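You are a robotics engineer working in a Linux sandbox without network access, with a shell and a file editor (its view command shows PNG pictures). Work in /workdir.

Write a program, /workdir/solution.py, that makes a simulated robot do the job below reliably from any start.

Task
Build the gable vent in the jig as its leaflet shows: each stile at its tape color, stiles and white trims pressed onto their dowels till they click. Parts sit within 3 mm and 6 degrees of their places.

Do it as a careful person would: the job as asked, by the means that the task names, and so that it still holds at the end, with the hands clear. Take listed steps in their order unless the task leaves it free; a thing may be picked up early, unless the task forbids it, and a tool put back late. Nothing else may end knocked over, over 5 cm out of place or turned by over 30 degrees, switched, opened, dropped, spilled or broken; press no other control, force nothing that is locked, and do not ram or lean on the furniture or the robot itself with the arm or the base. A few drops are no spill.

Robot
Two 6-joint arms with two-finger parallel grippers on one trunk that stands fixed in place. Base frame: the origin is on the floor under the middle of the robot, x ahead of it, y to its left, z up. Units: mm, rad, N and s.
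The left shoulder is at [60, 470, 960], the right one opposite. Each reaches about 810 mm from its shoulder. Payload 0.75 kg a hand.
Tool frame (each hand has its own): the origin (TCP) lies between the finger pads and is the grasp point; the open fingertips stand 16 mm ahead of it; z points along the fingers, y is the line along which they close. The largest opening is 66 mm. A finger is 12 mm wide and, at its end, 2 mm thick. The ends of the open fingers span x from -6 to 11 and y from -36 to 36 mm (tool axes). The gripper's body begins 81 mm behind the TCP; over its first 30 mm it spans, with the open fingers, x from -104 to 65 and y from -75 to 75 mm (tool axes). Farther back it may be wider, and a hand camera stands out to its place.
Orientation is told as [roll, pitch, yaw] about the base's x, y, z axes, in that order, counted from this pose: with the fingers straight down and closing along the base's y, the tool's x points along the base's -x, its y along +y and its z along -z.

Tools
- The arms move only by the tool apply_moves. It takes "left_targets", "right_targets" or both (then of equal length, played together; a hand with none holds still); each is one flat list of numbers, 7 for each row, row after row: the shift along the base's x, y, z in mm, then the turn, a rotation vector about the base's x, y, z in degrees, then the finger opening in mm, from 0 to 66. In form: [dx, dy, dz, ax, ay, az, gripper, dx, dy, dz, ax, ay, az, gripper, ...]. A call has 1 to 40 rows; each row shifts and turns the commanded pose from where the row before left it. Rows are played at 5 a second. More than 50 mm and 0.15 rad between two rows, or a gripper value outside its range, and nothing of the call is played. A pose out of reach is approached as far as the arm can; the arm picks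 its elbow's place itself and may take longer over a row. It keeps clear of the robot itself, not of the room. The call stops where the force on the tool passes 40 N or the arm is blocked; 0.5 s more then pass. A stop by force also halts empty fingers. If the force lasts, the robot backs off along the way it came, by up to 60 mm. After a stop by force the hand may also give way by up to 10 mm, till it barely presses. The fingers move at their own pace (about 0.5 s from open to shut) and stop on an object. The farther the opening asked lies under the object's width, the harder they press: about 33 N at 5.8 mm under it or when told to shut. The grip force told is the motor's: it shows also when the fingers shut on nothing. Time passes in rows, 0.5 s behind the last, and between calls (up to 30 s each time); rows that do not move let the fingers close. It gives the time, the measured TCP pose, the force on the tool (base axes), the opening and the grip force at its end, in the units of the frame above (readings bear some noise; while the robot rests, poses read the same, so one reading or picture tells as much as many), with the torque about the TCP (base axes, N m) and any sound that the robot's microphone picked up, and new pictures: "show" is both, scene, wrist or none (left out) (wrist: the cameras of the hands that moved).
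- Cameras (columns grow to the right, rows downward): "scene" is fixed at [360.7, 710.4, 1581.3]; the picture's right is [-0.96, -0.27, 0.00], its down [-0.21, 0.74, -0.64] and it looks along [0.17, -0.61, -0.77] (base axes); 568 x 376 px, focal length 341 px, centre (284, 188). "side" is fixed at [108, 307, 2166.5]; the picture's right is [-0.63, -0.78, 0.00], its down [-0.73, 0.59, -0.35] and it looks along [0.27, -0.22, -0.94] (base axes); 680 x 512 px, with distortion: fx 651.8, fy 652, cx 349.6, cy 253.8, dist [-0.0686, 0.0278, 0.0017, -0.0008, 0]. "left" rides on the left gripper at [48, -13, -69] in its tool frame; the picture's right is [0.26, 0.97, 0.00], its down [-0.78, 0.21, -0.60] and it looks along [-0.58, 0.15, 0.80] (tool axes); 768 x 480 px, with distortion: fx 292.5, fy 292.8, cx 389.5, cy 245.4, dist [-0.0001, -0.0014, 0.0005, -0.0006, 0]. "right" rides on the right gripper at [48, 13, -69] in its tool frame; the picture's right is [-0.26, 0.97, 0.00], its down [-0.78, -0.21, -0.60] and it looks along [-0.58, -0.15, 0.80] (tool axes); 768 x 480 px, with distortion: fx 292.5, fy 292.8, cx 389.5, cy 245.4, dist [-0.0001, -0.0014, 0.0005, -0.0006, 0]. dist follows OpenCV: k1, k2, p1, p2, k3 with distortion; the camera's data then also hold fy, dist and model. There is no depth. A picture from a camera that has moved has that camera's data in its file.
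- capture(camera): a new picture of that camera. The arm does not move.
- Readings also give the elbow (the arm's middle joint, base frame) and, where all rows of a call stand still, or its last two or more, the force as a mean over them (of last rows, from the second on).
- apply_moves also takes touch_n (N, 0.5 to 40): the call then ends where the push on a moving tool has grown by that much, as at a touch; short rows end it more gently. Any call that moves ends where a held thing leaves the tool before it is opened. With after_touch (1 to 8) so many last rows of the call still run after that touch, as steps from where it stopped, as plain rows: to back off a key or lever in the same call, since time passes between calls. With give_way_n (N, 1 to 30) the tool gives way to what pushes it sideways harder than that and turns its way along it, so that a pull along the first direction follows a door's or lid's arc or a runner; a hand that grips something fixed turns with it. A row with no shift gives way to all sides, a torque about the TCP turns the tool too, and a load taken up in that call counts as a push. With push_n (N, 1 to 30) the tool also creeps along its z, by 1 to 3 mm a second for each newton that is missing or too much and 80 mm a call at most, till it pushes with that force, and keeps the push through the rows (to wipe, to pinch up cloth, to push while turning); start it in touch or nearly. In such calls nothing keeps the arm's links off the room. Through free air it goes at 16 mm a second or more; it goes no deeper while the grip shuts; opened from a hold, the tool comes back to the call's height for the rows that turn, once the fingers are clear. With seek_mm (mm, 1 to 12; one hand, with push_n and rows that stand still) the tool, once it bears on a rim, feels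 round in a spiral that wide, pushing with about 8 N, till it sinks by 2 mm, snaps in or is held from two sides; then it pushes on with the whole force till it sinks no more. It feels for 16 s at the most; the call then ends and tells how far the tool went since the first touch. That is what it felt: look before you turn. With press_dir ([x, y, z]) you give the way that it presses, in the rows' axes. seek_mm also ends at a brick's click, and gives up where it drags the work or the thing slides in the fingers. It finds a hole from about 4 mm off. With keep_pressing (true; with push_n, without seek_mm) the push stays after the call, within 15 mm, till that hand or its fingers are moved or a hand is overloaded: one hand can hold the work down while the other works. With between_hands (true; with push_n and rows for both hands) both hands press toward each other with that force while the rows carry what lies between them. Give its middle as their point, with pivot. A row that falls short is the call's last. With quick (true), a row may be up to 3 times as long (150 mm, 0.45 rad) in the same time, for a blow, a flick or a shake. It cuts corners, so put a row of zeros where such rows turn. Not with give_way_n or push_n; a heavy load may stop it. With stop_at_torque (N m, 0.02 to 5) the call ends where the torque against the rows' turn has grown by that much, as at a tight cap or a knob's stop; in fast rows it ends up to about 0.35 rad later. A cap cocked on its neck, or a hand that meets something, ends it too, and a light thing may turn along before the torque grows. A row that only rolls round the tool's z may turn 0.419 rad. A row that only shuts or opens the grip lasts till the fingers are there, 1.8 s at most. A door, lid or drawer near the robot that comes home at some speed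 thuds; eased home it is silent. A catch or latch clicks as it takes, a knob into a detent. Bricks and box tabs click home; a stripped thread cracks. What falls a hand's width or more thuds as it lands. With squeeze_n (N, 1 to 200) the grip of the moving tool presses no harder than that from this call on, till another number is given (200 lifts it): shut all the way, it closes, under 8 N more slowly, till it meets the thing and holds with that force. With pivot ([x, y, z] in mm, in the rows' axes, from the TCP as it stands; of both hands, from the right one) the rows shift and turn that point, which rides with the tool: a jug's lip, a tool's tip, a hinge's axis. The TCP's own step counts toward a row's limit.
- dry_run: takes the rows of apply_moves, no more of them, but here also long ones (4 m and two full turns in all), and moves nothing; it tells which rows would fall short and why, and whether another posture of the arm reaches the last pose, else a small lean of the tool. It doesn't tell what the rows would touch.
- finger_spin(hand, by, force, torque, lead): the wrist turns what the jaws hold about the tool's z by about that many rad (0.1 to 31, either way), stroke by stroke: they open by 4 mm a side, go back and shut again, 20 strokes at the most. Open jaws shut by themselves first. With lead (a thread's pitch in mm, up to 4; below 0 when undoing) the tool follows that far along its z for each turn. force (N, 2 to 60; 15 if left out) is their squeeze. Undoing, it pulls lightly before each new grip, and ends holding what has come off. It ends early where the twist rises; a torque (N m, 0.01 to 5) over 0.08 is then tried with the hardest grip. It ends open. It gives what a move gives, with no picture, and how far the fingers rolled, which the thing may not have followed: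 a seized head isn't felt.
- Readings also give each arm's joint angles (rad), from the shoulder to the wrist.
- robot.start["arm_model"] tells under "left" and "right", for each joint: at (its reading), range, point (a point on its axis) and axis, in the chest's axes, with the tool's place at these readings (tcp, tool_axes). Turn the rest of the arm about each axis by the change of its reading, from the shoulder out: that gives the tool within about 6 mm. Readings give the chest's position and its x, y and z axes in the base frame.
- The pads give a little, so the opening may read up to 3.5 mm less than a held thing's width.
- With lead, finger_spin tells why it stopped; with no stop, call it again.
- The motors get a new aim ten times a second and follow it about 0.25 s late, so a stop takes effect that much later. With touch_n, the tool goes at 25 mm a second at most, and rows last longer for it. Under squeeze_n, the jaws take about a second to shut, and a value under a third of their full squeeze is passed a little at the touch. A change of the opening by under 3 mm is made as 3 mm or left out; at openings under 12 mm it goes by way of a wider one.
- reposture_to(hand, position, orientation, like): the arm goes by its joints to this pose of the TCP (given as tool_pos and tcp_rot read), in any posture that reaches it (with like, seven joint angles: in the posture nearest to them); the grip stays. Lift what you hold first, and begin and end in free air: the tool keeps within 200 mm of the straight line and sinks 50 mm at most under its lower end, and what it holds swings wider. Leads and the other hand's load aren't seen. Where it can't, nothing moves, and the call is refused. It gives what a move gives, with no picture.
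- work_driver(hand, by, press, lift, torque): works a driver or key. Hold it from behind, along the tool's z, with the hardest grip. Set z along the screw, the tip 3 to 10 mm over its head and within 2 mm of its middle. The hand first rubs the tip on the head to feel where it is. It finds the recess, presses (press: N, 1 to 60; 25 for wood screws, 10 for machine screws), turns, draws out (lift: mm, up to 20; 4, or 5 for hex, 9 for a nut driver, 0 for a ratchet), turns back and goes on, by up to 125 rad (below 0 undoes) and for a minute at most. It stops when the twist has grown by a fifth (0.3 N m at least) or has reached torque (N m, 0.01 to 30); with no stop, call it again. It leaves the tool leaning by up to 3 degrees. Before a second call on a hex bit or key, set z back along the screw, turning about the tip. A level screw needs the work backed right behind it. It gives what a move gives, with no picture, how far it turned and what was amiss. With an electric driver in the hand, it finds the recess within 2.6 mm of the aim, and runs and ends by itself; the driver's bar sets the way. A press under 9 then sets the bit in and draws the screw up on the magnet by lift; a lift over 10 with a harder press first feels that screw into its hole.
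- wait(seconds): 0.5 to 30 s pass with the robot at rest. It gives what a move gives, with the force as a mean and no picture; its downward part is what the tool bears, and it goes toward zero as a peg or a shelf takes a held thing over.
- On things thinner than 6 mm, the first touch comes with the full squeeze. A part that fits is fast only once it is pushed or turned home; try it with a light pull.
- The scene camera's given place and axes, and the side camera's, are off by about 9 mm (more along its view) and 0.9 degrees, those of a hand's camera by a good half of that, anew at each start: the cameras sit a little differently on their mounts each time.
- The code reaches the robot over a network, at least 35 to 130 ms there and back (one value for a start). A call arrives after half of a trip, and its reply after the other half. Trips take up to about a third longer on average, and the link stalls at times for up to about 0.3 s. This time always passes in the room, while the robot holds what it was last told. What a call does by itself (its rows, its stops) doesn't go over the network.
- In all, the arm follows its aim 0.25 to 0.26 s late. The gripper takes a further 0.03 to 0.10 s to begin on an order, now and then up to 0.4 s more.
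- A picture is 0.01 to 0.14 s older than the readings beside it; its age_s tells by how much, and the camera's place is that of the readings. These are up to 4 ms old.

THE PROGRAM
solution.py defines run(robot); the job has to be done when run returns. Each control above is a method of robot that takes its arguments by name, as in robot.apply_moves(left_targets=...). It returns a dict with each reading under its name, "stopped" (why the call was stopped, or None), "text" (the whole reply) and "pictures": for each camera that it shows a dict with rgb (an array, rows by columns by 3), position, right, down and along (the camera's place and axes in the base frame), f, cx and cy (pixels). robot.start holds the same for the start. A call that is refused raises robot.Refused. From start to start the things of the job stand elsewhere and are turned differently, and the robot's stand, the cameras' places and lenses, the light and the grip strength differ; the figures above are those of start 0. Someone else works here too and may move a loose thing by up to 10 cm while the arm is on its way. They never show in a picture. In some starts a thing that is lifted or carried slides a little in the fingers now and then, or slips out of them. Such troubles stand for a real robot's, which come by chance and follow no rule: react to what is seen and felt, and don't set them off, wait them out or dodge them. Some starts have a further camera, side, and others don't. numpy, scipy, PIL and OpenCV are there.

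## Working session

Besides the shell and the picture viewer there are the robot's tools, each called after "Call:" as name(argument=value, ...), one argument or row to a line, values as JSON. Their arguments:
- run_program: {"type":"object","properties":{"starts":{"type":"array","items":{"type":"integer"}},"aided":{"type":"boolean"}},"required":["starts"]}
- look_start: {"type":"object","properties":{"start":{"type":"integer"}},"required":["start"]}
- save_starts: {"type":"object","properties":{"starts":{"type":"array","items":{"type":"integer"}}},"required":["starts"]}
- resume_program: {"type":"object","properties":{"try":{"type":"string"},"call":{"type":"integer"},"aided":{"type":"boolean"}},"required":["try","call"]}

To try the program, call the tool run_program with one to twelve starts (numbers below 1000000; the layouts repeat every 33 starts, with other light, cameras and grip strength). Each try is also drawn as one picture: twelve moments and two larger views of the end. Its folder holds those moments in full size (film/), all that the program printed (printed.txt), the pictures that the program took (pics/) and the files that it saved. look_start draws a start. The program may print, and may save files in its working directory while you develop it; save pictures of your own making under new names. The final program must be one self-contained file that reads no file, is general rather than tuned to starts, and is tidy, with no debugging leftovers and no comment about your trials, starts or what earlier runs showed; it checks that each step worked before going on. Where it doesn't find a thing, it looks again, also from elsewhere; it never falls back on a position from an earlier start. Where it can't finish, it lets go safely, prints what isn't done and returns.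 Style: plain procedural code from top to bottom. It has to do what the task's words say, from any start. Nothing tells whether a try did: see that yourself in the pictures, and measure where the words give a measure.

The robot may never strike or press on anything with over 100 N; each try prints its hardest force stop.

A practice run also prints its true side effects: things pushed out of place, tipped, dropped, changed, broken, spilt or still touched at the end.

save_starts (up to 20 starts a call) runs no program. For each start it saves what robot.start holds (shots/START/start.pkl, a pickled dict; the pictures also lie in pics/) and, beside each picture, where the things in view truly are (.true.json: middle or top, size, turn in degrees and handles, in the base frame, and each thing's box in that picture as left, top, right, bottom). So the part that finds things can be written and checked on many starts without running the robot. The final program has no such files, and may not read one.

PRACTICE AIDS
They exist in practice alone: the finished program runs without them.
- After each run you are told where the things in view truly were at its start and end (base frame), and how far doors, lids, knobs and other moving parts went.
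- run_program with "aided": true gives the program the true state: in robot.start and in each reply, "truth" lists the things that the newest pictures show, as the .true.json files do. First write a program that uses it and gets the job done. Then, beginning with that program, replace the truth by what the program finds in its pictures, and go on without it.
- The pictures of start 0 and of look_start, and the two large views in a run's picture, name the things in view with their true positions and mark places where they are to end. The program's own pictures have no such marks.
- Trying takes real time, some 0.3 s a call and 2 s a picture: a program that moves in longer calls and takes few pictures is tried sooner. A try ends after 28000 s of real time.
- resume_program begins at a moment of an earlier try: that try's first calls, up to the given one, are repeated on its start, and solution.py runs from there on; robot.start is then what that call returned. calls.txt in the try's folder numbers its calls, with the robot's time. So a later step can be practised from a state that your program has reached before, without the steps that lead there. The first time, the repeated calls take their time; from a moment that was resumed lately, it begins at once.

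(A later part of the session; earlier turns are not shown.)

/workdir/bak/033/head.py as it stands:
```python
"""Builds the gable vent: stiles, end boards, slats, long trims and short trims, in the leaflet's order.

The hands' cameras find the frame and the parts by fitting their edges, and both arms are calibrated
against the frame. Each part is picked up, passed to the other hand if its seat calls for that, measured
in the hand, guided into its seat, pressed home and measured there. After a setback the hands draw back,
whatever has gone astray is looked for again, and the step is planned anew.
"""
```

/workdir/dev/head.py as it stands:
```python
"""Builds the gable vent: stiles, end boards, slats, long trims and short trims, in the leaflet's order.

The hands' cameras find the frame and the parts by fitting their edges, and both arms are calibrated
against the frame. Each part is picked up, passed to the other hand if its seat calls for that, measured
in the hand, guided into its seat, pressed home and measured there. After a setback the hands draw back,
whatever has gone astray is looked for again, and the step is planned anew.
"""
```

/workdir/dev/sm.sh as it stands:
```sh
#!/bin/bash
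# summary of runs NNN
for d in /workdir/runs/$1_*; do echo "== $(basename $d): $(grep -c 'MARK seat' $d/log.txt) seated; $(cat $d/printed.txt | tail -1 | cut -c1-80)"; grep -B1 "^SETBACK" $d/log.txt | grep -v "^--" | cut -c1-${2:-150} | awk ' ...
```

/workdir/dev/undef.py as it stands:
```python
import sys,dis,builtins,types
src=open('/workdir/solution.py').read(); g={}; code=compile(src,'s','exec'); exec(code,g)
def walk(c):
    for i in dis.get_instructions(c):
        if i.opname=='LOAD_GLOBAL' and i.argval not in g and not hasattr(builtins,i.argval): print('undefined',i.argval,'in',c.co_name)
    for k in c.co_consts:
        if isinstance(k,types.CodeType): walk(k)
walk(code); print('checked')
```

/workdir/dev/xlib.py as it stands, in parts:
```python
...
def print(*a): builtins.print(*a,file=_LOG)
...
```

Call:
run_program(
  starts=[221,225,229,234,240,245,260],
  aided=true,
)

```text
start 221: the program ran to its end; ended at 1549 s after 834 calls; force stops 0; side effects: none; picture: runs/034_start221/film.png
truly, at the start (base frame, mm): end board middle [488.0, -272.0, 773.0], turned -102.0 degrees; end board middle [521.0, -279.0, 773.0], turned -102.0 degrees; cedar slat middle [321.0, -236.0, 770.0], turned -102.0 degrees; cedar slat middle [355.0, -243.0, 770.0], turned -102.0 degrees; cedar slat middle [388.0, -250.0, 770.0], turned -102.0 degrees; cedar slat middle [421.0, -258.0, 770.0], turned -102.0 degrees; cedar slat middle [454.0, -265.0, 770.0], turned -102.0 degrees; blue taped stile middle [390.0, 243.0, 767.0], turned -6.0 degrees; green taped stile middle [433.0, 300.0, 767.0], turned -3.0 degrees; long trim middle [393.0, 362.0, 749.0], turned 176.0 degrees; long trim middle [398.0, 494.0, 749.0], turned 26.0 degrees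; short trim middle [326.0, -458.0, 749.0], turned -130.0 degrees; short trim middle [607.0, -372.0, 749.0], turned -76.0 degrees; slat rack middle [421.0, -258.0, 750.0], turned -102.0 degrees; screen frame middle [430.0, 30.0, 753.0], turned -90.0 degrees
truly, at the end (base frame, mm): end board middle [431.0, -90.0, 779.0], turned 0.0 degrees; end board middle [431.0, 148.0, 779.0], turned 0.0 degrees; cedar slat middle [431.0, 108.0, 772.0], turned 180.0 degrees; cedar slat middle [430.0, -52.0, 772.0], turned 180.0 degrees; cedar slat middle [430.0, -12.0, 772.0], turned 180.0 degrees; cedar slat middle [431.0, 28.0, 772.0], turned 180.0 degrees; cedar slat middle [430.0, 68.0, 772.0], turned 180.0 degrees; blue taped stile middle [352.0, 29.0, 779.0], turned -90.0 degrees; green taped stile middle [510.0, 29.0, 779.0], turned -90.0 degrees; long trim middle [349.0, 29.0, 805.0], turned -90.0 degrees; long trim middle [513.0, 29.0, 805.0], turned 90.0 degrees; short trim middle [431.0, -90.0, 805.0], turned 0.0 degrees; short trim middle [431.0, 148.0, 805.0], turned 180.0 degrees; slat rack middle [420.0, -258.0, 750.0], turned -102.0 degrees
DONE 0

start 225: the program ran to its end; ended at 1508 s after 860 calls; force stops 0; side effects: none; picture: runs/034_start225/film.png
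truly, at the start (base frame, mm): end board middle [546.0, -205.0, 773.0], turned -98.0 degrees; end board middle [580.0, -210.0, 773.0], turned -98.0 degrees; cedar slat middle [378.0, -180.0, 770.0], turned -98.0 degrees; cedar slat middle [411.0, -185.0, 770.0], turned -98.0 degrees; cedar slat middle [445.0, -190.0, 770.0], turned -98.0 degrees; cedar slat middle [479.0, -195.0, 770.0], turned -98.0 degrees; cedar slat middle [512.0, -200.0, 770.0], turned -98.0 degrees; blue taped stile middle [509.0, 289.0, 767.0], turned -7.0 degrees; green taped stile middle [524.0, 356.0, 767.0], turned 1.0 degrees; long trim middle [494.0, 412.0, 749.0], turned 0.0 degrees; long trim middle [492.0, 562.0, 749.0], turned 142.0 degrees; short trim middle [450.0, -386.0, 749.0], turned -46.0 degrees; short trim middle [648.0, -424.0, 749.0], turned -40.0 degrees; screen frame middle [530.0, 80.0, 753.0], turned -90.0 degrees; slat rack middle [479.0, -195.0, 750.0], turned -98.0 degrees
truly, at the end (base frame, mm): end board middle [530.0, -40.0, 779.0], turned 180.0 degrees; end board middle [531.0, 198.0, 779.0], turned 0.0 degrees; cedar slat middle [531.0, -3.0, 772.0], turned 0.0 degrees; cedar slat middle [531.0, 37.0, 772.0], turned 0.0 degrees; cedar slat middle [531.0, 77.0, 772.0], turned 0.0 degrees; cedar slat middle [530.0, 117.0, 772.0], turned 180.0 degrees; cedar slat middle [531.0, 157.0, 772.0], turned 180.0 degrees; blue taped stile middle [452.0, 79.0, 779.0], turned -90.0 degrees; green taped stile middle [610.0, 79.0, 779.0], turned -90.0 degrees; long trim middle [449.0, 79.0, 805.0], turned 90.0 degrees; long trim middle [613.0, 79.0, 805.0], turned 90.0 degrees; short trim middle [530.0, -40.0, 805.0], turned -180.0 degrees; short trim middle [531.0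, 198.0, 805.0], turned -180.0 degrees; slat rack middle [474.0, -197.0, 750.0], turned -99.0 degrees
DONE 0

start 229: the program ran to its end; ended at 1325 s after 737 calls; force stops 0; side effects: none; picture: runs/034_start229/film.png
truly, at the start (base frame, mm): end board middle [520.0, -211.0, 773.0], turned -94.0 degrees; end board middle [554.0, -213.0, 773.0], turned -94.0 degrees; cedar slat middle [350.0, -200.0, 770.0], turned -94.0 degrees; cedar slat middle [384.0, -202.0, 770.0], turned -94.0 degrees; cedar slat middle [418.0, -204.0, 770.0], turned -94.0 degrees; cedar slat middle [452.0, -207.0, 770.0], turned -94.0 degrees; cedar slat middle [486.0, -209.0, 770.0], turned -94.0 degrees; blue taped stile middle [539.0, 292.0, 767.0], turned 4.0 degrees; green taped stile middle [509.0, 346.0, 767.0], turned -1.0 degrees; long trim middle [497.0, 410.0, 749.0], turned 0.0 degrees; long trim middle [509.0, 541.0, 749.0], turned 6.0 degrees; short trim middle [439.0, -392.0, 749.0], turned 107.0 degrees; short trim middle [608.0, -427.0, 749.0], turned 89.0 degrees; screen frame middle [480.0, 80.0, 753.0], turned -90.0 degrees; slat rack middle [452.0, -207.0, 750.0], turned -94.0 degrees
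truly, at the end (base frame, mm): end board middle [481.0, -39.0, 779.0], turned 180.0 degrees; end board middle [481.0, 199.0, 779.0], turned 0.0 degrees; cedar slat middle [481.0, -2.0, 772.0], turned 0.0 degrees; cedar slat middle [481.0, 38.0, 772.0], turned 0.0 degrees; cedar slat middle [480.0, 78.0, 772.0], turned 0.0 degrees; cedar slat middle [481.0, 118.0, 772.0], turned 0.0 degrees; cedar slat middle [481.0, 158.0, 772.0], turned 0.0 degrees; blue taped stile middle [402.0, 80.0, 779.0], turned -90.0 degrees; green taped stile middle [560.0, 80.0, 779.0], turned -90.0 degrees; long trim middle [563.0, 80.0, 805.0], turned 90.0 degrees; long trim middle [399.0, 80.0, 805.0], turned 90.0 degrees; short trim middle [481.0, -39.0, 805.0], turned 0.0 degrees; short trim middle [481.0, 199.0, 805.0], turned 180.0 degrees; slat rack middle [451.0, -207.0, 750.0], turned -94.0 degrees
DONE 0

start 234: the program ran to its end; ended at 1492 s after 824 calls; force stops 0; side effects: none; picture: runs/034_start234/film.png
truly, at the start (base frame, mm): end board middle [599.0, -234.0, 773.0], turned -93.0 degrees; end board middle [633.0, -236.0, 773.0], turned -93.0 degrees; cedar slat middle [429.0, -225.0, 770.0], turned -93.0 degrees; cedar slat middle [463.0, -226.0, 770.0], turned -93.0 degrees; cedar slat middle [497.0, -228.0, 770.0], turned -93.0 degrees; cedar slat middle [531.0, -230.0, 770.0], turned -93.0 degrees; cedar slat middle [565.0, -232.0, 770.0], turned -93.0 degrees; blue taped stile middle [493.0, 295.0, 767.0], turned 0.0 degrees; green taped stile middle [504.0, 344.0, 767.0], turned 0.0 degrees; long trim middle [479.0, 434.0, 749.0], turned 17.0 degrees; long trim middle [637.0, 534.0, 749.0], turned -176.0 degrees; short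 trim middle [413.0, -384.0, 749.0], turned -43.0 degrees; short trim middle [689.0, -352.0, 749.0], turned 7.0 degrees; screen frame middle [530.0, 80.0, 753.0], turned -90.0 degrees; slat rack middle [531.0, -230.0, 750.0], turned -93.0 degrees
truly, at the end (base frame, mm): end board middle [531.0, -38.0, 779.0], turned -180.0 degrees; end board middle [531.0, 199.0, 779.0], turned 0.0 degrees; cedar slat middle [531.0, -1.0, 772.0], turned 0.0 degrees; cedar slat middle [531.0, 39.0, 772.0], turned 0.0 degrees; cedar slat middle [531.0, 79.0, 772.0], turned 0.0 degrees; cedar slat middle [531.0, 119.0, 772.0], turned 0.0 degrees; cedar slat middle [530.0, 159.0, 772.0], turned 0.0 degrees; blue taped stile middle [452.0, 81.0, 779.0], turned -90.0 degrees; green taped stile middle [610.0, 81.0, 779.0], turned -90.0 degrees; long trim middle [613.0, 81.0, 805.0], turned 90.0 degrees; long trim middle [449.0, 81.0, 805.0], turned 90.0 degrees; short trim middle [531.0, -38.0, 805.0], turned 180.0 degrees; short trim middle [531.0, 199.0, 805.0], turned -180.0 degrees; slat rack middle [525.0, -231.0, 750.0], turned -95.0 degrees
DONE 0

start 240: the program ran to its end; ended at 1774 s after 1143 calls; force stops 0; side effects: none; picture: runs/034_start240/film.png
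truly, at the start (base frame, mm): end board middle [600.0, -270.0, 773.0], turned -85.0 degrees; end board middle [634.0, -267.0, 773.0], turned -85.0 degrees; cedar slat middle [431.0, -284.0, 770.0], turned -85.0 degrees; cedar slat middle [465.0, -281.0, 770.0], turned -85.0 degrees; cedar slat middle [498.0, -278.0, 770.0], turned -85.0 degrees; cedar slat middle [532.0, -275.0, 770.0], turned -85.0 degrees; cedar slat middle [566.0, -273.0, 770.0], turned -85.0 degrees; blue taped stile middle [545.0, 180.0, 767.0], turned -8.0 degrees; green taped stile middle [629.0, 240.0, 767.0], turned -180.0 degrees; long trim middle [675.0, 312.0, 749.0], turned 2.0 degrees; long trim middle [556.0, 417.0, 749.0], turned 6.0 degrees; short trim middle [527.0, -526.0, 749.0], turned -148.0 degrees; short trim middle [707.0, -428.0, 749.0], turned 62.0 degrees; slat rack middle [532.0, -275.0, 750.0], turned -85.0 degrees; screen frame middle [580.0, -20.0, 753.0], turned -90.0 degrees
truly, at the end (base frame, mm): end board middle [581.0, -140.0, 779.0], turned 180.0 degrees; end board middle [581.0, 99.0, 779.0], turned 0.0 degrees; cedar slat middle [581.0, -102.0, 772.0], turned 180.0 degrees; cedar slat middle [581.0, -62.0, 772.0], turned 0.0 degrees; cedar slat middle [581.0, -22.0, 772.0], turned 0.0 degrees; cedar slat middle [581.0, 18.0, 772.0], turned 0.0 degrees; cedar slat middle [581.0, 58.0, 772.0], turned 0.0 degrees; blue taped stile middle [502.0, -20.0, 779.0], turned -90.0 degrees; green taped stile middle [660.0, -20.0, 779.0], turned -90.0 degrees; long trim middle [663.0, -20.0, 805.0], turned -90.0 degrees; long trim middle [499.0, -20.0, 805.0], turned -90.0 degrees; short trim middle [581.0, -140.0, 805.0], turned -180.0 degrees; short trim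 middle [581.0, 99.0, 805.0], turned 180.0 degrees; slat rack middle [532.0, -276.0, 750.0], turned -86.0 degrees
DONE 0

start 245: the program ran to its end; ended at 1558 s after 809 calls; force stops 1, the hardest at 40 N; side effects: none; picture: runs/034_start245/film.png
truly, at the start (base frame, mm): end board middle [558.0, -368.0, 773.0], turned -83.0 degrees; end board middle [592.0, -364.0, 773.0], turned -83.0 degrees; cedar slat middle [389.0, -389.0, 770.0], turned -83.0 degrees; cedar slat middle [423.0, -385.0, 770.0], turned -83.0 degrees; cedar slat middle [457.0, -381.0, 770.0], turned -83.0 degrees; cedar slat middle [491.0, -377.0, 770.0], turned -83.0 degrees; cedar slat middle [524.0, -372.0, 770.0], turned -83.0 degrees; blue taped stile middle [433.0, 126.0, 767.0], turned 8.0 degrees; green taped stile middle [466.0, 202.0, 767.0], turned 4.0 degrees; long trim middle [470.0, 281.0, 749.0], turned 0.0 degrees; long trim middle [456.0, 410.0, 749.0], turned 146.0 degrees; short trim middle [436.0, -530.0, 749.0], turned 153.0 degrees; short trim middle [699.0, -389.0, 749.0], turned -142.0 degrees; screen frame middle [480.0, -70.0, 753.0], turned -90.0 degrees; slat rack middle [491.0, -377.0, 750.0], turned -83.0 degrees
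truly, at the end (base frame, mm): end board middle [481.0, -188.0, 779.0], turned 0.0 degrees; end board middle [480.0, 49.0, 779.0], turned -180.0 degrees; cedar slat middle [481.0, -151.0, 772.0], turned -180.0 degrees; cedar slat middle [482.0, -111.0, 772.0], turned 0.0 degrees; cedar slat middle [480.0, -31.0, 772.0], turned 0.0 degrees; cedar slat middle [481.0, 9.0, 772.0], turned 0.0 degrees; cedar slat middle [482.0, -71.0, 772.0], turned -180.0 degrees; blue taped stile middle [402.0, -70.0, 779.0], turned -90.0 degrees; green taped stile middle [560.0, -70.0, 779.0], turned -90.0 degrees; long trim middle [399.0, -70.0, 805.0], turned 90.0 degrees; long trim middle [563.0, -70.0, 805.0], turned -90.0 degrees; short trim middle [480.0, 49.0, 805.0], turned 0.0 degrees; short trim middle [481.0, -188.0, 805.0], turned -180.0 degrees; slat rack middle [490.0, -377.0, 750.0], turned -83.0 degrees
DONE 0

start 260: the program ran to its end; ended at 1517 s after 801 calls; force stops 0; side effects: none; picture: runs/034_start260/film.png
truly, at the start (base frame, mm): end board middle [630.0, -248.0, 773.0], turned -104.0 degrees; end board middle [663.0, -256.0, 773.0], turned -104.0 degrees; cedar slat middle [465.0, -207.0, 770.0], turned -104.0 degrees; cedar slat middle [498.0, -215.0, 770.0], turned -104.0 degrees; cedar slat middle [531.0, -223.0, 770.0], turned -104.0 degrees; cedar slat middle [564.0, -231.0, 770.0], turned -104.0 degrees; cedar slat middle [597.0, -240.0, 770.0], turned -104.0 degrees; blue taped stile middle [545.0, 233.0, 767.0], turned 6.0 degrees; green taped stile middle [554.0, 298.0, 767.0], turned 5.0 degrees; long trim middle [598.0, 390.0, 749.0], turned -11.0 degrees; long trim middle [533.0, 524.0, 749.0], turned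 -167.0 degrees; short trim middle [442.0, -461.0, 749.0], turned 65.0 degrees; short trim middle [734.0, -400.0, 749.0], turned 85.0 degrees; slat rack middle [564.0, -231.0, 750.0], turned -104.0 degrees; screen frame middle [530.0, 30.0, 753.0], turned -90.0 degrees
truly, at the end (base frame, mm): end board middle [531.0, -89.0, 779.0], turned -180.0 degrees; end board middle [531.0, 149.0, 779.0], turned 0.0 degrees; cedar slat middle [530.0, -12.0, 772.0], turned -180.0 degrees; cedar slat middle [532.0, 108.0, 772.0], turned -180.0 degrees; cedar slat middle [532.0, 28.0, 772.0], turned -180.0 degrees; cedar slat middle [532.0, 68.0, 772.0], turned -180.0 degrees; cedar slat middle [532.0, -52.0, 772.0], turned 0.0 degrees; blue taped stile middle [452.0, 30.0, 779.0], turned -90.0 degrees; green taped stile middle [610.0, 30.0, 779.0], turned -90.0 degrees; long trim middle [613.0, 30.0, 805.0], turned -90.0 degrees; long trim middle [449.0, 30.0, 805.0], turned 90.0 degrees; short trim middle [531.0, -89.0, 805.0], turned -180.0 degrees; short trim middle [531.0, 149.0, 805.0], turned -180.0 degrees; slat rack middle [563.0, -232.0, 750.0], turned -104.0 degrees
DONE 0
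```

```bash
cd /workdir; mkdir -p bak/034 && cp dev/p*.py dev/head.py bak/034/; dev/sm.sh 034; grep -c doubt runs/034_*/log.txt | tr '\n' ' '; grep -h -A8 "seek ended" runs/034_*/log.txt | grep "seek ended\|took\|let go\|seen at"; grep -h "lift to shut" runs/034_*/log.txt | tr '\n' ' '; grep -h "let go" runs/034_*/log.txt | python3 -c "
import sys,numpy as np
for l in sys.stdin:
    v=np.array(l.split('[')[1].split(']')[0].split(),float)
    if np.linalg.norm(v)>9: print(l.strip())"
```

```text
== 034_start221: 13 seated; DONE 0
    blue stile: the blue stile has slipped out of the left hand @ 181 85
    short trim: no short trim is found @ 736 267
== 034_start225: 13 seated; DONE 0
    slat: the slat does not go in @ 418 164
    long trim: the long trim is no longer where it was @ 619 220
== 034_start229: 13 seated; DONE 0
== 034_start234: 13 seated; DONE 0
    long trim: the long trim is no longer where it was @ 556 200
== 034_start240: 13 seated; DONE 0
    long trim: the right hand does not get to its place @ 749 228
    long trim: the long trim does not go in @ 819 246
    long trim: the long trim does not go in @ 909 269
== 034_start245: 13 seated; DONE 0
    slat: stopped in row 1 (right hand): the force on the tool passed its limit at 40 N (the readings are from after the stop); the commanded pose is now  @ 320 139
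    slat: the slat is no longer where it was @ 382 154
    slat: the slat is no longer where it was @ 496 186
== 034_start260: 13 seated; DONE 0
runs/034_start221/log.txt:0 runs/034_start225/log.txt:0 runs/034_start229/log.txt:0 runs/034_start234/log.txt:0 runs/034_start240/log.txt:0 runs/034_start245/log.txt:0 runs/034_start260/log.txt:0       lift to shut [7.18]       lift to shut [8.89]       lift to shut [11.57]       lift to shut [8.52]       lift to shut [7.31]       lift to shut [7.39]       lift to shut [10.35]       lift to shut [2.73]       lift to shut [9.43]       lift to shut [11.06]       lift to shut [9.89]       lift to shut [0.37]       lift to shut [9.48] let go 38.2 [ 5.7 -5.8 11.4] [ 5.5 -4.3 -0.6]
let go 56.2 [ 3.2 -4.   9.8] [ 0.9 -1.7 -1.6]
let go 56.2 [ 5.6 -3.5 11.7] [ 2.5 -2.2 -1.2]
let go 56.3 [ 5.6 -2.3 10. ] [ 6.5 -3.5 -1.6]
let go 55.7 [ 4.6 -5.   9.5] [ 2.5 -2.5 -1.2]
let go 56.1 [ 3.4  4.7 11.1] [ 1.9  3.9 -1.4]
let go 38.0 [ 6.  -3.9 17.5] [ 7.  -2.3 -1.7]
let go 38.4 [ 4.8 -5.9 11.7] [ 4.2 -2.5 -1.5]
let go 54.4 [ 4.5 -3.8 18.3] [ 4.7 -3.2 -0.2]
let go 56.4 [ 3.6 -5.5 14.1] [ 2.8 -2.1 -0.4]
let go 56.0 [ 5.4  2.5 11.8] [ 2.1  3.4 -1.1]
let go 56.0 [ 4.8 -5.8  8.3] [ 2.6 -1.7 -1.8]
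let go 22.0 [ 3.2  4.1 17.3] [ 2.8  3.1 -2.8]
let go 38.2 [ 6.2 -4.2 15. ] [ 4.3 -3.4 -1.6]
let go 56.2 [ 2.6 -5.8 11.5] [ 2.2 -1.9 -1.9]
let go 38.0 [ 5.1 -6.9 17.2] [ 2.7 -4.4 -1. ]
let go 56.2 [ 6.7  3.6 11.3] [ 3.9  0.7 -2.3]
let go 56.2 [4.5 4.6 8.8] [ 2.7  2.7 -1.7]
let go 36.2 [ 5.9 -2.3 20.4] [ 5.8 -3.2 -2.2]
let go 38.2 [ 5.2 -6.  13.5] [ 3.4 -2.4 -0.2]
let go 56.4 [ 5.7 -5.1 11.2] [ 3.5 -3.9 -0.3]
let go 50.2 [ 3.  -2.9  8.9] [ 2.7 -2.1 -2.1]
```

```bash
cd /workdir && cat dev/final.sh && ls dev bak runs | head -150
```

```text
#!/bin/bash
# builds the final solution.py (no development lines)
cd /workdir; python3 - <<'PY'
import glob,re,ast
s='\n\n'.join(open(f).read().strip('\n')+'\n' for f in ['dev/head.py']+sorted(glob.glob('dev/p[0-9]_*.py')))
s=''.join(l for l in s.splitlines(True) if not l.rstrip().endswith('#dev'))
s=re.sub(r'\n{4,}','\n\n\n',s).replace('"""\n\n\nfrom types','"""\n\nfrom types')
ast.parse(s); open('solution.py','w').write(s)
names=[n.name for n in ast.parse(s).body if isinstance(n,(ast.FunctionDef,ast.ClassDef))]+[t.id for n in ast.parse(s).body if isinstance(n,ast.Assign) for t in n.targets if isinstance(t,ast.Name)]
print(len(s.splitlines()),'lines; unused:',[n for n in names if len(re.findall(r'\b'+n+r'\b',s))<2 and n!='run'],'; longest',max(map(len,s.splitlines())))
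PY
bak:
024
028
032
033
034
final_v1.py

dev:
dbg.py
ed.py
env.py
ev.sh
exp1.py
exp2.py
exp3.py
exp4.py
exp5.py
explib.py
final.sh
head.py
kin.py
layouts.py
lg.sh
meas.py
memlog.sh
mk.sh
mock.py
mont.py
p1_geom.py
p2_shapes.py
p3_vision.py
p4_arm.py
p5_move.py
p6_look.py
p7_find.py
p8_plan.py
p9_handle.py
pm.sh
rs.sh
sm.sh
undef.py
x1.py
x10.py
x11.py
x12.py
x2.py
x3.py
x4.py
x5.py
x6.py
x7.py
x8.py
x9.py
xlib.py

runs:
014_start7
016_start7
017_start33
017_start36
017_start42
017_start43
017_start46
017_start52
017_start63
017_start65
024_start1
024_start13
024_start16
024_start2
025_start0
025_start25
025_start5
026_start0
026_start26
026_start29
027_start20
027_start6
028_start66
028_start74
028_start75
028_start76
028_start80
028_start95
029_start66
029_start71
029_start75
029_start91
030_start100
030_start102
030_start105
030_start110
031_start136
031_start137
031_start139
031_start144
031_start157
031_start158
031_start162
031_start164
032_start169
032_start180
032_start182
032_start183
032_start184
032_start185
032_start191
033_start219
033_start220
033_start221
033_start222
033_start225
033_start226
033_start229
034_start221
034_start225
034_start229
034_start234
034_start240
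034_start245
034_start260
```

```bash
cd /workdir && dev/final.sh && python3 dev/undef.py; df -h /workdir | tail -1; free -m; nproc; grep -n "truth\|open(\|pickle\|#dev" solution.py | head
```

```text
2624 lines; unused: [] ; longest 148
checked
/dev/vda        252G   11G   71G  13% /
               total        used        free      shared  buff/cache   available
Mem:            3984         438        2678          13        1132        3546
Swap:              0           0           0
2
```

Call:
run_program(
  starts=[300,301,302,303,304,305,306],
)

```text
start 300: the program ran to its end; ended at 1539 s after 876 calls; force stops 0; side effects: none; picture: runs/035_start300/film.png
truly, at the start (base frame, mm): end board middle [599.0, -234.0, 773.0], turned -93.0 degrees; end board middle [633.0, -236.0, 773.0], turned -93.0 degrees; cedar slat middle [429.0, -225.0, 770.0], turned -93.0 degrees; cedar slat middle [463.0, -226.0, 770.0], turned -93.0 degrees; cedar slat middle [497.0, -228.0, 770.0], turned -93.0 degrees; cedar slat middle [531.0, -230.0, 770.0], turned -93.0 degrees; cedar slat middle [565.0, -232.0, 770.0], turned -93.0 degrees; blue taped stile middle [493.0, 295.0, 767.0], turned 0.0 degrees; green taped stile middle [504.0, 344.0, 767.0], turned 0.0 degrees; long trim middle [479.0, 434.0, 749.0], turned 17.0 degrees; long trim middle [637.0, 534.0, 749.0], turned -176.0 degrees; short trim middle [413.0, -384.0, 749.0], turned -43.0 degrees; short trim middle [689.0, -352.0, 749.0], turned 7.0 degrees; screen frame middle [530.0, 80.0, 753.0], turned -90.0 degrees; slat rack middle [531.0, -230.0, 750.0], turned -93.0 degrees
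truly, at the end (base frame, mm): end board middle [531.0, -39.0, 779.0], turned 180.0 degrees; end board middle [531.0, 199.0, 779.0], turned 0.0 degrees; cedar slat middle [531.0, -2.0, 772.0], turned 180.0 degrees; cedar slat middle [532.0, 38.0, 772.0], turned 180.0 degrees; cedar slat middle [531.0, 78.0, 772.0], turned 180.0 degrees; cedar slat middle [532.0, 118.0, 772.0], turned 180.0 degrees; cedar slat middle [531.0, 158.0, 772.0], turned 180.0 degrees; blue taped stile middle [452.0, 80.0, 779.0], turned -90.0 degrees; green taped stile middle [610.0, 80.0, 779.0], turned -90.0 degrees; long trim middle [613.0, 80.0, 805.0], turned -90.0 degrees; long trim middle [449.0, 80.0, 805.0], turned 90.0 degrees; short trim middle [531.0, -39.0, 805.0], turned 180.0 degrees; short trim middle [531.0, 199.0, 805.0], turned -180.0 degrees; slat rack middle [525.0, -231.0, 750.0], turned -94.0 degrees
The vent is built.

start 301: the program ran to its end; ended at 1543 s after 855 calls; force stops 0; side effects: none; picture: runs/035_start301/film.png
truly, at the start (base frame, mm): end board middle [603.0, -181.0, 773.0], turned -88.0 degrees; end board middle [637.0, -179.0, 773.0], turned -88.0 degrees; cedar slat middle [433.0, -188.0, 770.0], turned -88.0 degrees; cedar slat middle [467.0, -187.0, 770.0], turned -88.0 degrees; cedar slat middle [501.0, -185.0, 770.0], turned -88.0 degrees; cedar slat middle [535.0, -184.0, 770.0], turned -88.0 degrees; cedar slat middle [569.0, -182.0, 770.0], turned -88.0 degrees; blue taped stile middle [483.0, 273.0, 767.0], turned -4.0 degrees; green taped stile middle [525.0, 337.0, 767.0], turned 8.0 degrees; long trim middle [512.0, 409.0, 749.0], turned -2.0 degrees; long trim middle [611.0, 533.0, 749.0],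 turned 17.0 degrees; short trim middle [449.0, -404.0, 749.0], turned -143.0 degrees; short trim middle [619.0, -334.0, 749.0], turned 176.0 degrees; slat rack middle [535.0, -184.0, 750.0], turned -88.0 degrees; screen frame middle [530.0, 80.0, 753.0], turned -90.0 degrees
truly, at the end (base frame, mm): end board middle [532.0, -39.0, 779.0], turned 180.0 degrees; end board middle [532.0, 199.0, 779.0], turned 0.0 degrees; cedar slat middle [531.0, -2.0, 772.0], turned 0.0 degrees; cedar slat middle [532.0, 38.0, 772.0], turned 180.0 degrees; cedar slat middle [531.0, 78.0, 772.0], turned 180.0 degrees; cedar slat middle [532.0, 118.0, 772.0], turned 180.0 degrees; cedar slat middle [532.0, 158.0, 772.0], turned 180.0 degrees; blue taped stile middle [452.0, 80.0, 779.0], turned -90.0 degrees; green taped stile middle [610.0, 80.0, 779.0], turned -90.0 degrees; long trim middle [613.0, 80.0, 805.0], turned 90.0 degrees; long trim middle [449.0, 80.0, 805.0], turned -90.0 degrees; short trim middle [532.0, -39.0, 805.0], turned 0.0 degrees; short trim middle [532.0, 199.0, 805.0], turned 1.0 degrees; slat rack middle [529.0, -185.0, 750.0], turned -87.0 degrees
slat: the slat has slipped out of the right hand
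The vent is built.

start 302: the program ran to its end; ended at 1384 s after 796 calls; force stops 0; side effects: none; picture: runs/035_start302/film.png
truly, at the start (base frame, mm): end board middle [653.0, -244.0, 773.0], turned -92.0 degrees; end board middle [687.0, -245.0, 773.0], turned -92.0 degrees; cedar slat middle [483.0, -239.0, 770.0], turned -92.0 degrees; cedar slat middle [517.0, -240.0, 770.0], turned -92.0 degrees; cedar slat middle [551.0, -241.0, 770.0], turned -92.0 degrees; cedar slat middle [585.0, -242.0, 770.0], turned -92.0 degrees; cedar slat middle [619.0, -243.0, 770.0], turned -92.0 degrees; blue taped stile middle [707.0, 239.0, 767.0], turned -7.0 degrees; green taped stile middle [624.0, 299.0, 767.0], turned 2.0 degrees; long trim middle [535.0, 390.0, 749.0], turned 180.0 degrees; long trim middle [551.0, 533.0, 749.0], turned 18.0 degrees; short trim middle [553.0, -364.0, 749.0], turned 10.0 degrees; short trim middle [572.0, -475.0, 749.0], turned 0.0 degrees; screen frame middle [580.0, 30.0, 753.0], turned -90.0 degrees
truly, at the end (base frame, mm): end board middle [579.0, -88.0, 779.0], turned 180.0 degrees; end board middle [579.0, 150.0, 779.0], turned 0.0 degrees; cedar slat middle [579.0, -51.0, 772.0], turned 0.0 degrees; cedar slat middle [580.0, -11.0, 772.0], turned 0.0 degrees; cedar slat middle [580.0, 29.0, 772.0], turned 0.0 degrees; cedar slat middle [579.0, 69.0, 772.0], turned 180.0 degrees; cedar slat middle [580.0, 109.0, 772.0], turned 180.0 degrees; blue taped stile middle [500.0, 31.0, 779.0], turned -90.0 degrees; green taped stile middle [658.0, 31.0, 779.0], turned -90.0 degrees; long trim middle [497.0, 31.0, 805.0], turned 90.0 degrees; long trim middle [661.0, 31.0, 805.0], turned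 -90.0 degrees; short trim middle [579.0, 150.0, 805.0], turned 0.0 degrees; short trim middle [579.0, -88.0, 805.0], turned 0.0 degrees; slat rack middle [578.0, -243.0, 750.0], turned -92.0 degrees
short trim: the short trim is no longer where it was
The vent is built.

start 303: the program ran to its end; ended at 1431 s after 831 calls; force stops 0; side effects: none; picture: runs/035_start303/film.png
truly, at the start (base frame, mm): end board middle [584.0, -222.0, 773.0], turned -94.0 degrees; end board middle [618.0, -224.0, 773.0], turned -94.0 degrees; cedar slat middle [414.0, -210.0, 770.0], turned -94.0 degrees; cedar slat middle [448.0, -212.0, 770.0], turned -94.0 degrees; cedar slat middle [482.0, -215.0, 770.0], turned -94.0 degrees; cedar slat middle [516.0, -217.0, 770.0], turned -94.0 degrees; cedar slat middle [550.0, -219.0, 770.0], turned -94.0 degrees; blue taped stile middle [484.0, 305.0, 767.0], turned 0.0 degrees; green taped stile middle [480.0, 344.0, 767.0], turned 0.0 degrees; long trim middle [533.0, 407.0, 749.0], turned 5.0 degrees; long trim middle [651.0, 523.0, 749.0], turned 16.0 degrees; short trim middle [355.0, -414.0, 749.0], turned 66.0 degrees; short trim middle [567.0, -419.0, 749.0], turned 36.0 degrees; screen frame middle [480.0, 80.0, 753.0], turned -90.0 degrees; slat rack middle [516.0, -217.0, 750.0], turned -94.0 degrees
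truly, at the end (base frame, mm): end board middle [481.0, -39.0, 779.0], turned -180.0 degrees; end board middle [480.0, 199.0, 779.0], turned 0.0 degrees; cedar slat middle [480.0, -1.0, 772.0], turned 0.0 degrees; cedar slat middle [481.0, 39.0, 772.0], turned 0.0 degrees; cedar slat middle [480.0, 79.0, 772.0], turned 0.0 degrees; cedar slat middle [481.0, 119.0, 772.0], turned -180.0 degrees; cedar slat middle [481.0, 159.0, 772.0], turned -180.0 degrees; blue taped stile middle [402.0, 80.0, 779.0], turned -90.0 degrees; green taped stile middle [560.0, 81.0, 779.0], turned -90.0 degrees; long trim middle [399.0, 80.0, 805.0], turned 90.0 degrees; long trim middle [563.0, 81.0, 805.0], turned -90.0 degrees; short trim middle [481.0, -39.0, 805.0], turned -180.0 degrees; short trim middle [480.0, 199.0, 805.0], turned -180.0 degrees; slat rack middle [505.0, -217.0, 750.0], turned -95.0 degrees
The vent is built.

start 304: the program ran to its end; ended at 1430 s after 774 calls; force stops 0; side effects: none; picture: runs/035_start304/film.png
truly, at the start (base frame, mm): end board middle [481.0, -238.0, 773.0], turned -91.0 degrees; end board middle [515.0, -239.0, 773.0], turned -91.0 degrees; cedar slat middle [311.0, -236.0, 770.0], turned -91.0 degrees; cedar slat middle [345.0, -236.0, 770.0], turned -91.0 degrees; cedar slat middle [379.0, -237.0, 770.0], turned -91.0 degrees; cedar slat middle [413.0, -237.0, 770.0], turned -91.0 degrees; cedar slat middle [447.0, -238.0, 770.0], turned -91.0 degrees; blue taped stile middle [426.0, 241.0, 767.0], turned 0.0 degrees; green taped stile middle [508.0, 288.0, 767.0], turned 2.0 degrees; long trim middle [401.0, 371.0, 749.0], turned -4.0 degrees; long trim middle [568.0, 501.0, 749.0], turned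 -8.0 degrees; short trim middle [432.0, -420.0, 749.0], turned 176.0 degrees; short trim middle [615.0, -391.0, 749.0], turned -1.0 degrees; screen frame middle [430.0, 30.0, 753.0], turned -90.0 degrees; slat rack middle [413.0, -237.0, 750.0], turned -91.0 degrees
truly, at the end (base frame, mm): end board middle [431.0, -90.0, 779.0], turned 0.0 degrees; end board middle [431.0, 148.0, 779.0], turned 0.0 degrees; cedar slat middle [431.0, -52.0, 772.0], turned 0.0 degrees; cedar slat middle [430.0, 108.0, 772.0], turned 0.0 degrees; cedar slat middle [431.0, -12.0, 772.0], turned 0.0 degrees; cedar slat middle [431.0, 28.0, 772.0], turned 0.0 degrees; cedar slat middle [431.0, 68.0, 772.0], turned 0.0 degrees; blue taped stile middle [352.0, 30.0, 779.0], turned -90.0 degrees; green taped stile middle [510.0, 29.0, 779.0], turned -90.0 degrees; long trim middle [513.0, 29.0, 805.0], turned 90.0 degrees; long trim middle [349.0, 30.0, 805.0], turned -90.0 degrees; short trim middle [431.0, -90.0, 805.0], turned 0.0 degrees; short trim middle [431.0, 148.0, 805.0], turned -180.0 degrees; slat rack middle [411.0, -238.0, 750.0], turned -91.0 degrees
The vent is built.

start 305: the program ran to its end; ended at 1411 s after 757 calls; force stops 0; side effects: none; picture: runs/035_start305/film.png
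truly, at the start (base frame, mm): end board middle [526.0, -136.0, 773.0], turned -93.0 degrees; end board middle [560.0, -138.0, 773.0], turned -93.0 degrees; cedar slat middle [357.0, -129.0, 770.0], turned -93.0 degrees; cedar slat middle [391.0, -130.0, 770.0], turned -93.0 degrees; cedar slat middle [424.0, -132.0, 770.0], turned -93.0 degrees; cedar slat middle [458.0, -133.0, 770.0], turned -93.0 degrees; cedar slat middle [492.0, -135.0, 770.0], turned -93.0 degrees; blue taped stile middle [505.0, 330.0, 767.0], turned 7.0 degrees; green taped stile middle [546.0, 411.0, 767.0], turned 0.0 degrees; long trim middle [477.0, 474.0, 749.0], turned -4.0 degrees; long trim middle [440.0, 574.0, 749.0], turned 176.0 degrees; short trim middle [358.0, -347.0, 749.0], turned 118.0 degrees; short trim middle [638.0, -306.0, 749.0], turned 126.0 degrees; slat rack middle [458.0, -133.0, 750.0], turned -93.0 degrees; screen frame middle [480.0, 130.0, 753.0], turned -90.0 degrees
truly, at the end (base frame, mm): end board middle [482.0, 247.0, 779.0], turned 0.0 degrees; end board middle [481.0, 10.0, 779.0], turned 180.0 degrees; cedar slat middle [481.0, 47.0, 772.0], turned 0.0 degrees; cedar slat middle [482.0, 87.0, 772.0], turned 180.0 degrees; cedar slat middle [482.0, 127.0, 772.0], turned 180.0 degrees; cedar slat middle [482.0, 167.0, 772.0], turned 180.0 degrees; cedar slat middle [481.0, 207.0, 772.0], turned 0.0 degrees; blue taped stile middle [402.0, 129.0, 779.0], turned -90.0 degrees; green taped stile middle [560.0, 129.0, 779.0], turned -90.0 degrees; long trim middle [563.0, 129.0, 805.0], turned 90.0 degrees; long trim middle [399.0, 129.0, 805.0], turned -90.0 degrees; short trim middle [481.0, 10.0, 805.0], turned 0.0 degrees; short trim middle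 [482.0, 247.0, 805.0], turned 0.0 degrees; slat rack middle [466.0, -128.0, 750.0], turned -93.0 degrees; screen frame middle [481.0, 129.0, 753.0], turned -90.0 degrees
The vent is built.

start 306: the program ran to its end; ended at 2108 s after 1344 calls; force stops 0; side effects: none; picture: runs/035_start306/film.png
truly, at the start (base frame, mm): end board middle [600.0, -270.0, 773.0], turned -85.0 degrees; end board middle [634.0, -267.0, 773.0], turned -85.0 degrees; cedar slat middle [431.0, -284.0, 770.0], turned -85.0 degrees; cedar slat middle [465.0, -281.0, 770.0], turned -85.0 degrees; cedar slat middle [498.0, -278.0, 770.0], turned -85.0 degrees; cedar slat middle [532.0, -275.0, 770.0], turned -85.0 degrees; cedar slat middle [566.0, -273.0, 770.0], turned -85.0 degrees; blue taped stile middle [545.0, 180.0, 767.0], turned -8.0 degrees; green taped stile middle [629.0, 240.0, 767.0], turned -180.0 degrees; long trim middle [675.0, 312.0, 749.0], turned 2.0 degrees; long trim middle [556.0, 417.0, 749.0], turned 6.0 degrees; short trim middle [527.0, -526.0, 749.0], turned -148.0 degrees; short trim middle [707.0, -428.0, 749.0], turned 62.0 degrees; slat rack middle [532.0, -275.0, 750.0], turned -85.0 degrees; screen frame middle [580.0, -20.0, 753.0], turned -90.0 degrees
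truly, at the end (base frame, mm): end board middle [580.0, -140.0, 779.0], turned 180.0 degrees; end board middle [581.0, 98.0, 779.0], turned 0.0 degrees; cedar slat middle [580.0, -102.0, 772.0], turned 180.0 degrees; cedar slat middle [580.0, -62.0, 772.0], turned 0.0 degrees; cedar slat middle [581.0, -22.0, 772.0], turned 0.0 degrees; cedar slat middle [581.0, 18.0, 772.0], turned 180.0 degrees; cedar slat middle [581.0, 58.0, 772.0], turned 180.0 degrees; blue taped stile middle [501.0, -20.0, 779.0], turned -90.0 degrees; green taped stile middle [659.0, -21.0, 779.0], turned -90.0 degrees; long trim middle [662.0, -21.0, 805.0], turned -90.0 degrees; long trim middle [498.0, -20.0, 805.0], turned -90.0 degrees; short trim middle [580.0, -140.0, 805.0], turned 180.0 degrees; short trim middle [581.0, 98.0, 805.0], turned 180.0 degrees; slat rack middle [533.0, -275.0, 750.0], turned -85.0 degrees
long trim: the right hand does not get to its place
long trim: the long trim does not go in
long trim: the long trim does not go in
long trim: the long trim does not go in
long trim: the long trim does not go in
The vent is built.
```

View /workdir/runs/035_start306/film.png

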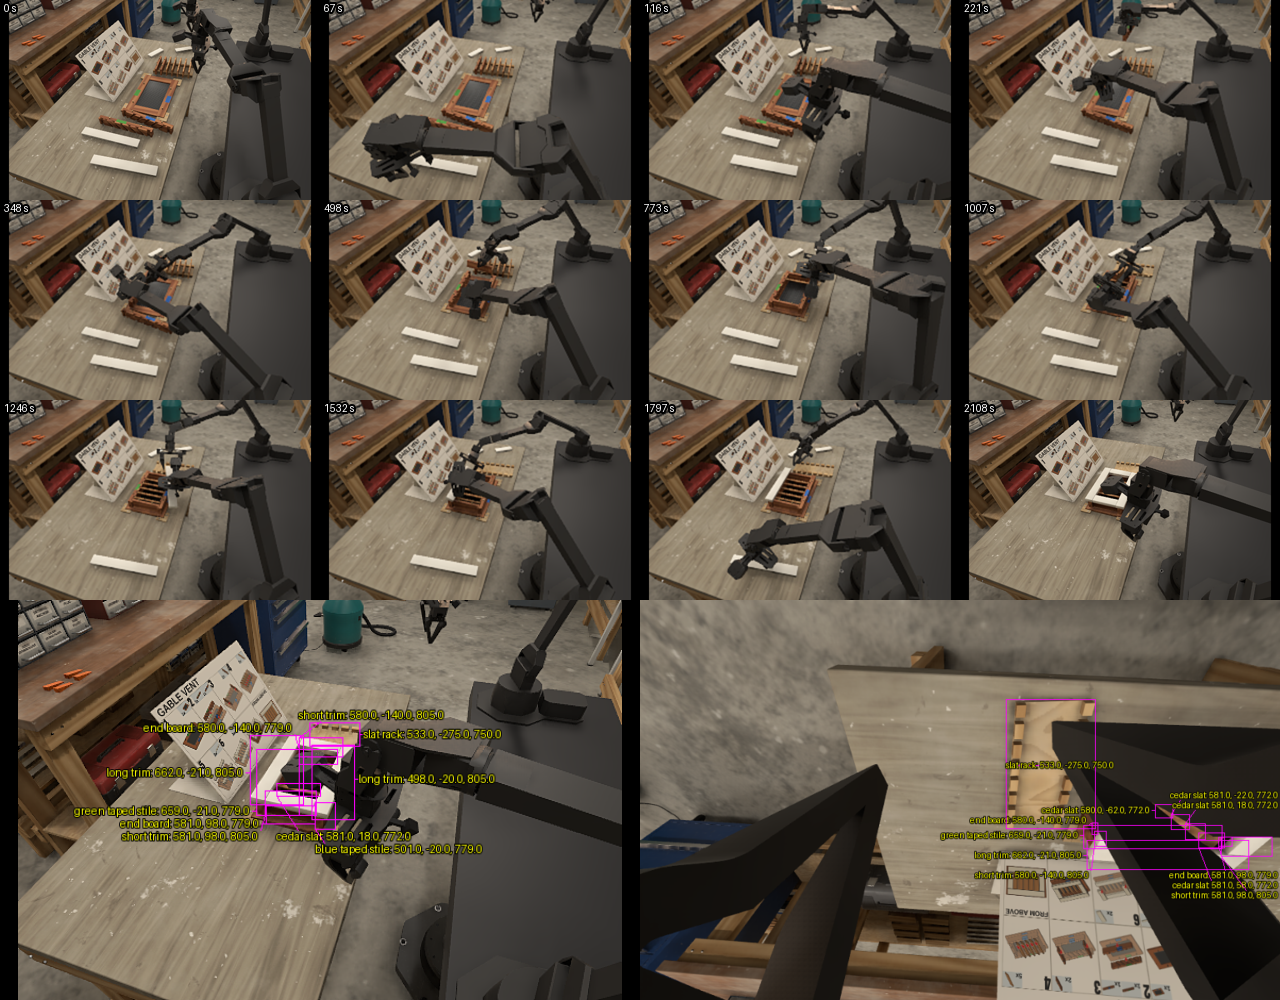

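```bash
cd /workdir; cp solution.py bak/final_v2.py; for s in 300 301 302 303 304 305 306; do echo -n "$s snaps: "; grep -c -i "snap" runs/035_start$s/calls.txt; done; head -5 runs/035_start306/calls.txt; ls runs/035_start306 runs/035_start306/film; ls runs/035_start306/pics | wc -l
```

```text
300 snaps: 0
301 snaps: 0
302 snaps: 0
303 snaps: 0
304 snaps: 0
305 snaps: 0
306 snaps: 0
1 0.9 s reposture_to
2 2.3 s apply_moves
3 3.2 s reposture_to
4 7.6 s apply_moves
5 7.8 s capture
runs/035_start306:
calls.txt
film
film.png
pics
printed.txt
solution.py

runs/035_start306/film:
00_0s.png
01_67s.png
02_116s.png
03_221s.png
04_348s.png
05_498s.png
06_773s.png
07_1007s.png
08_1246s.png
09_1532s.png
10_1797s.png
11_2108s.png
642
```

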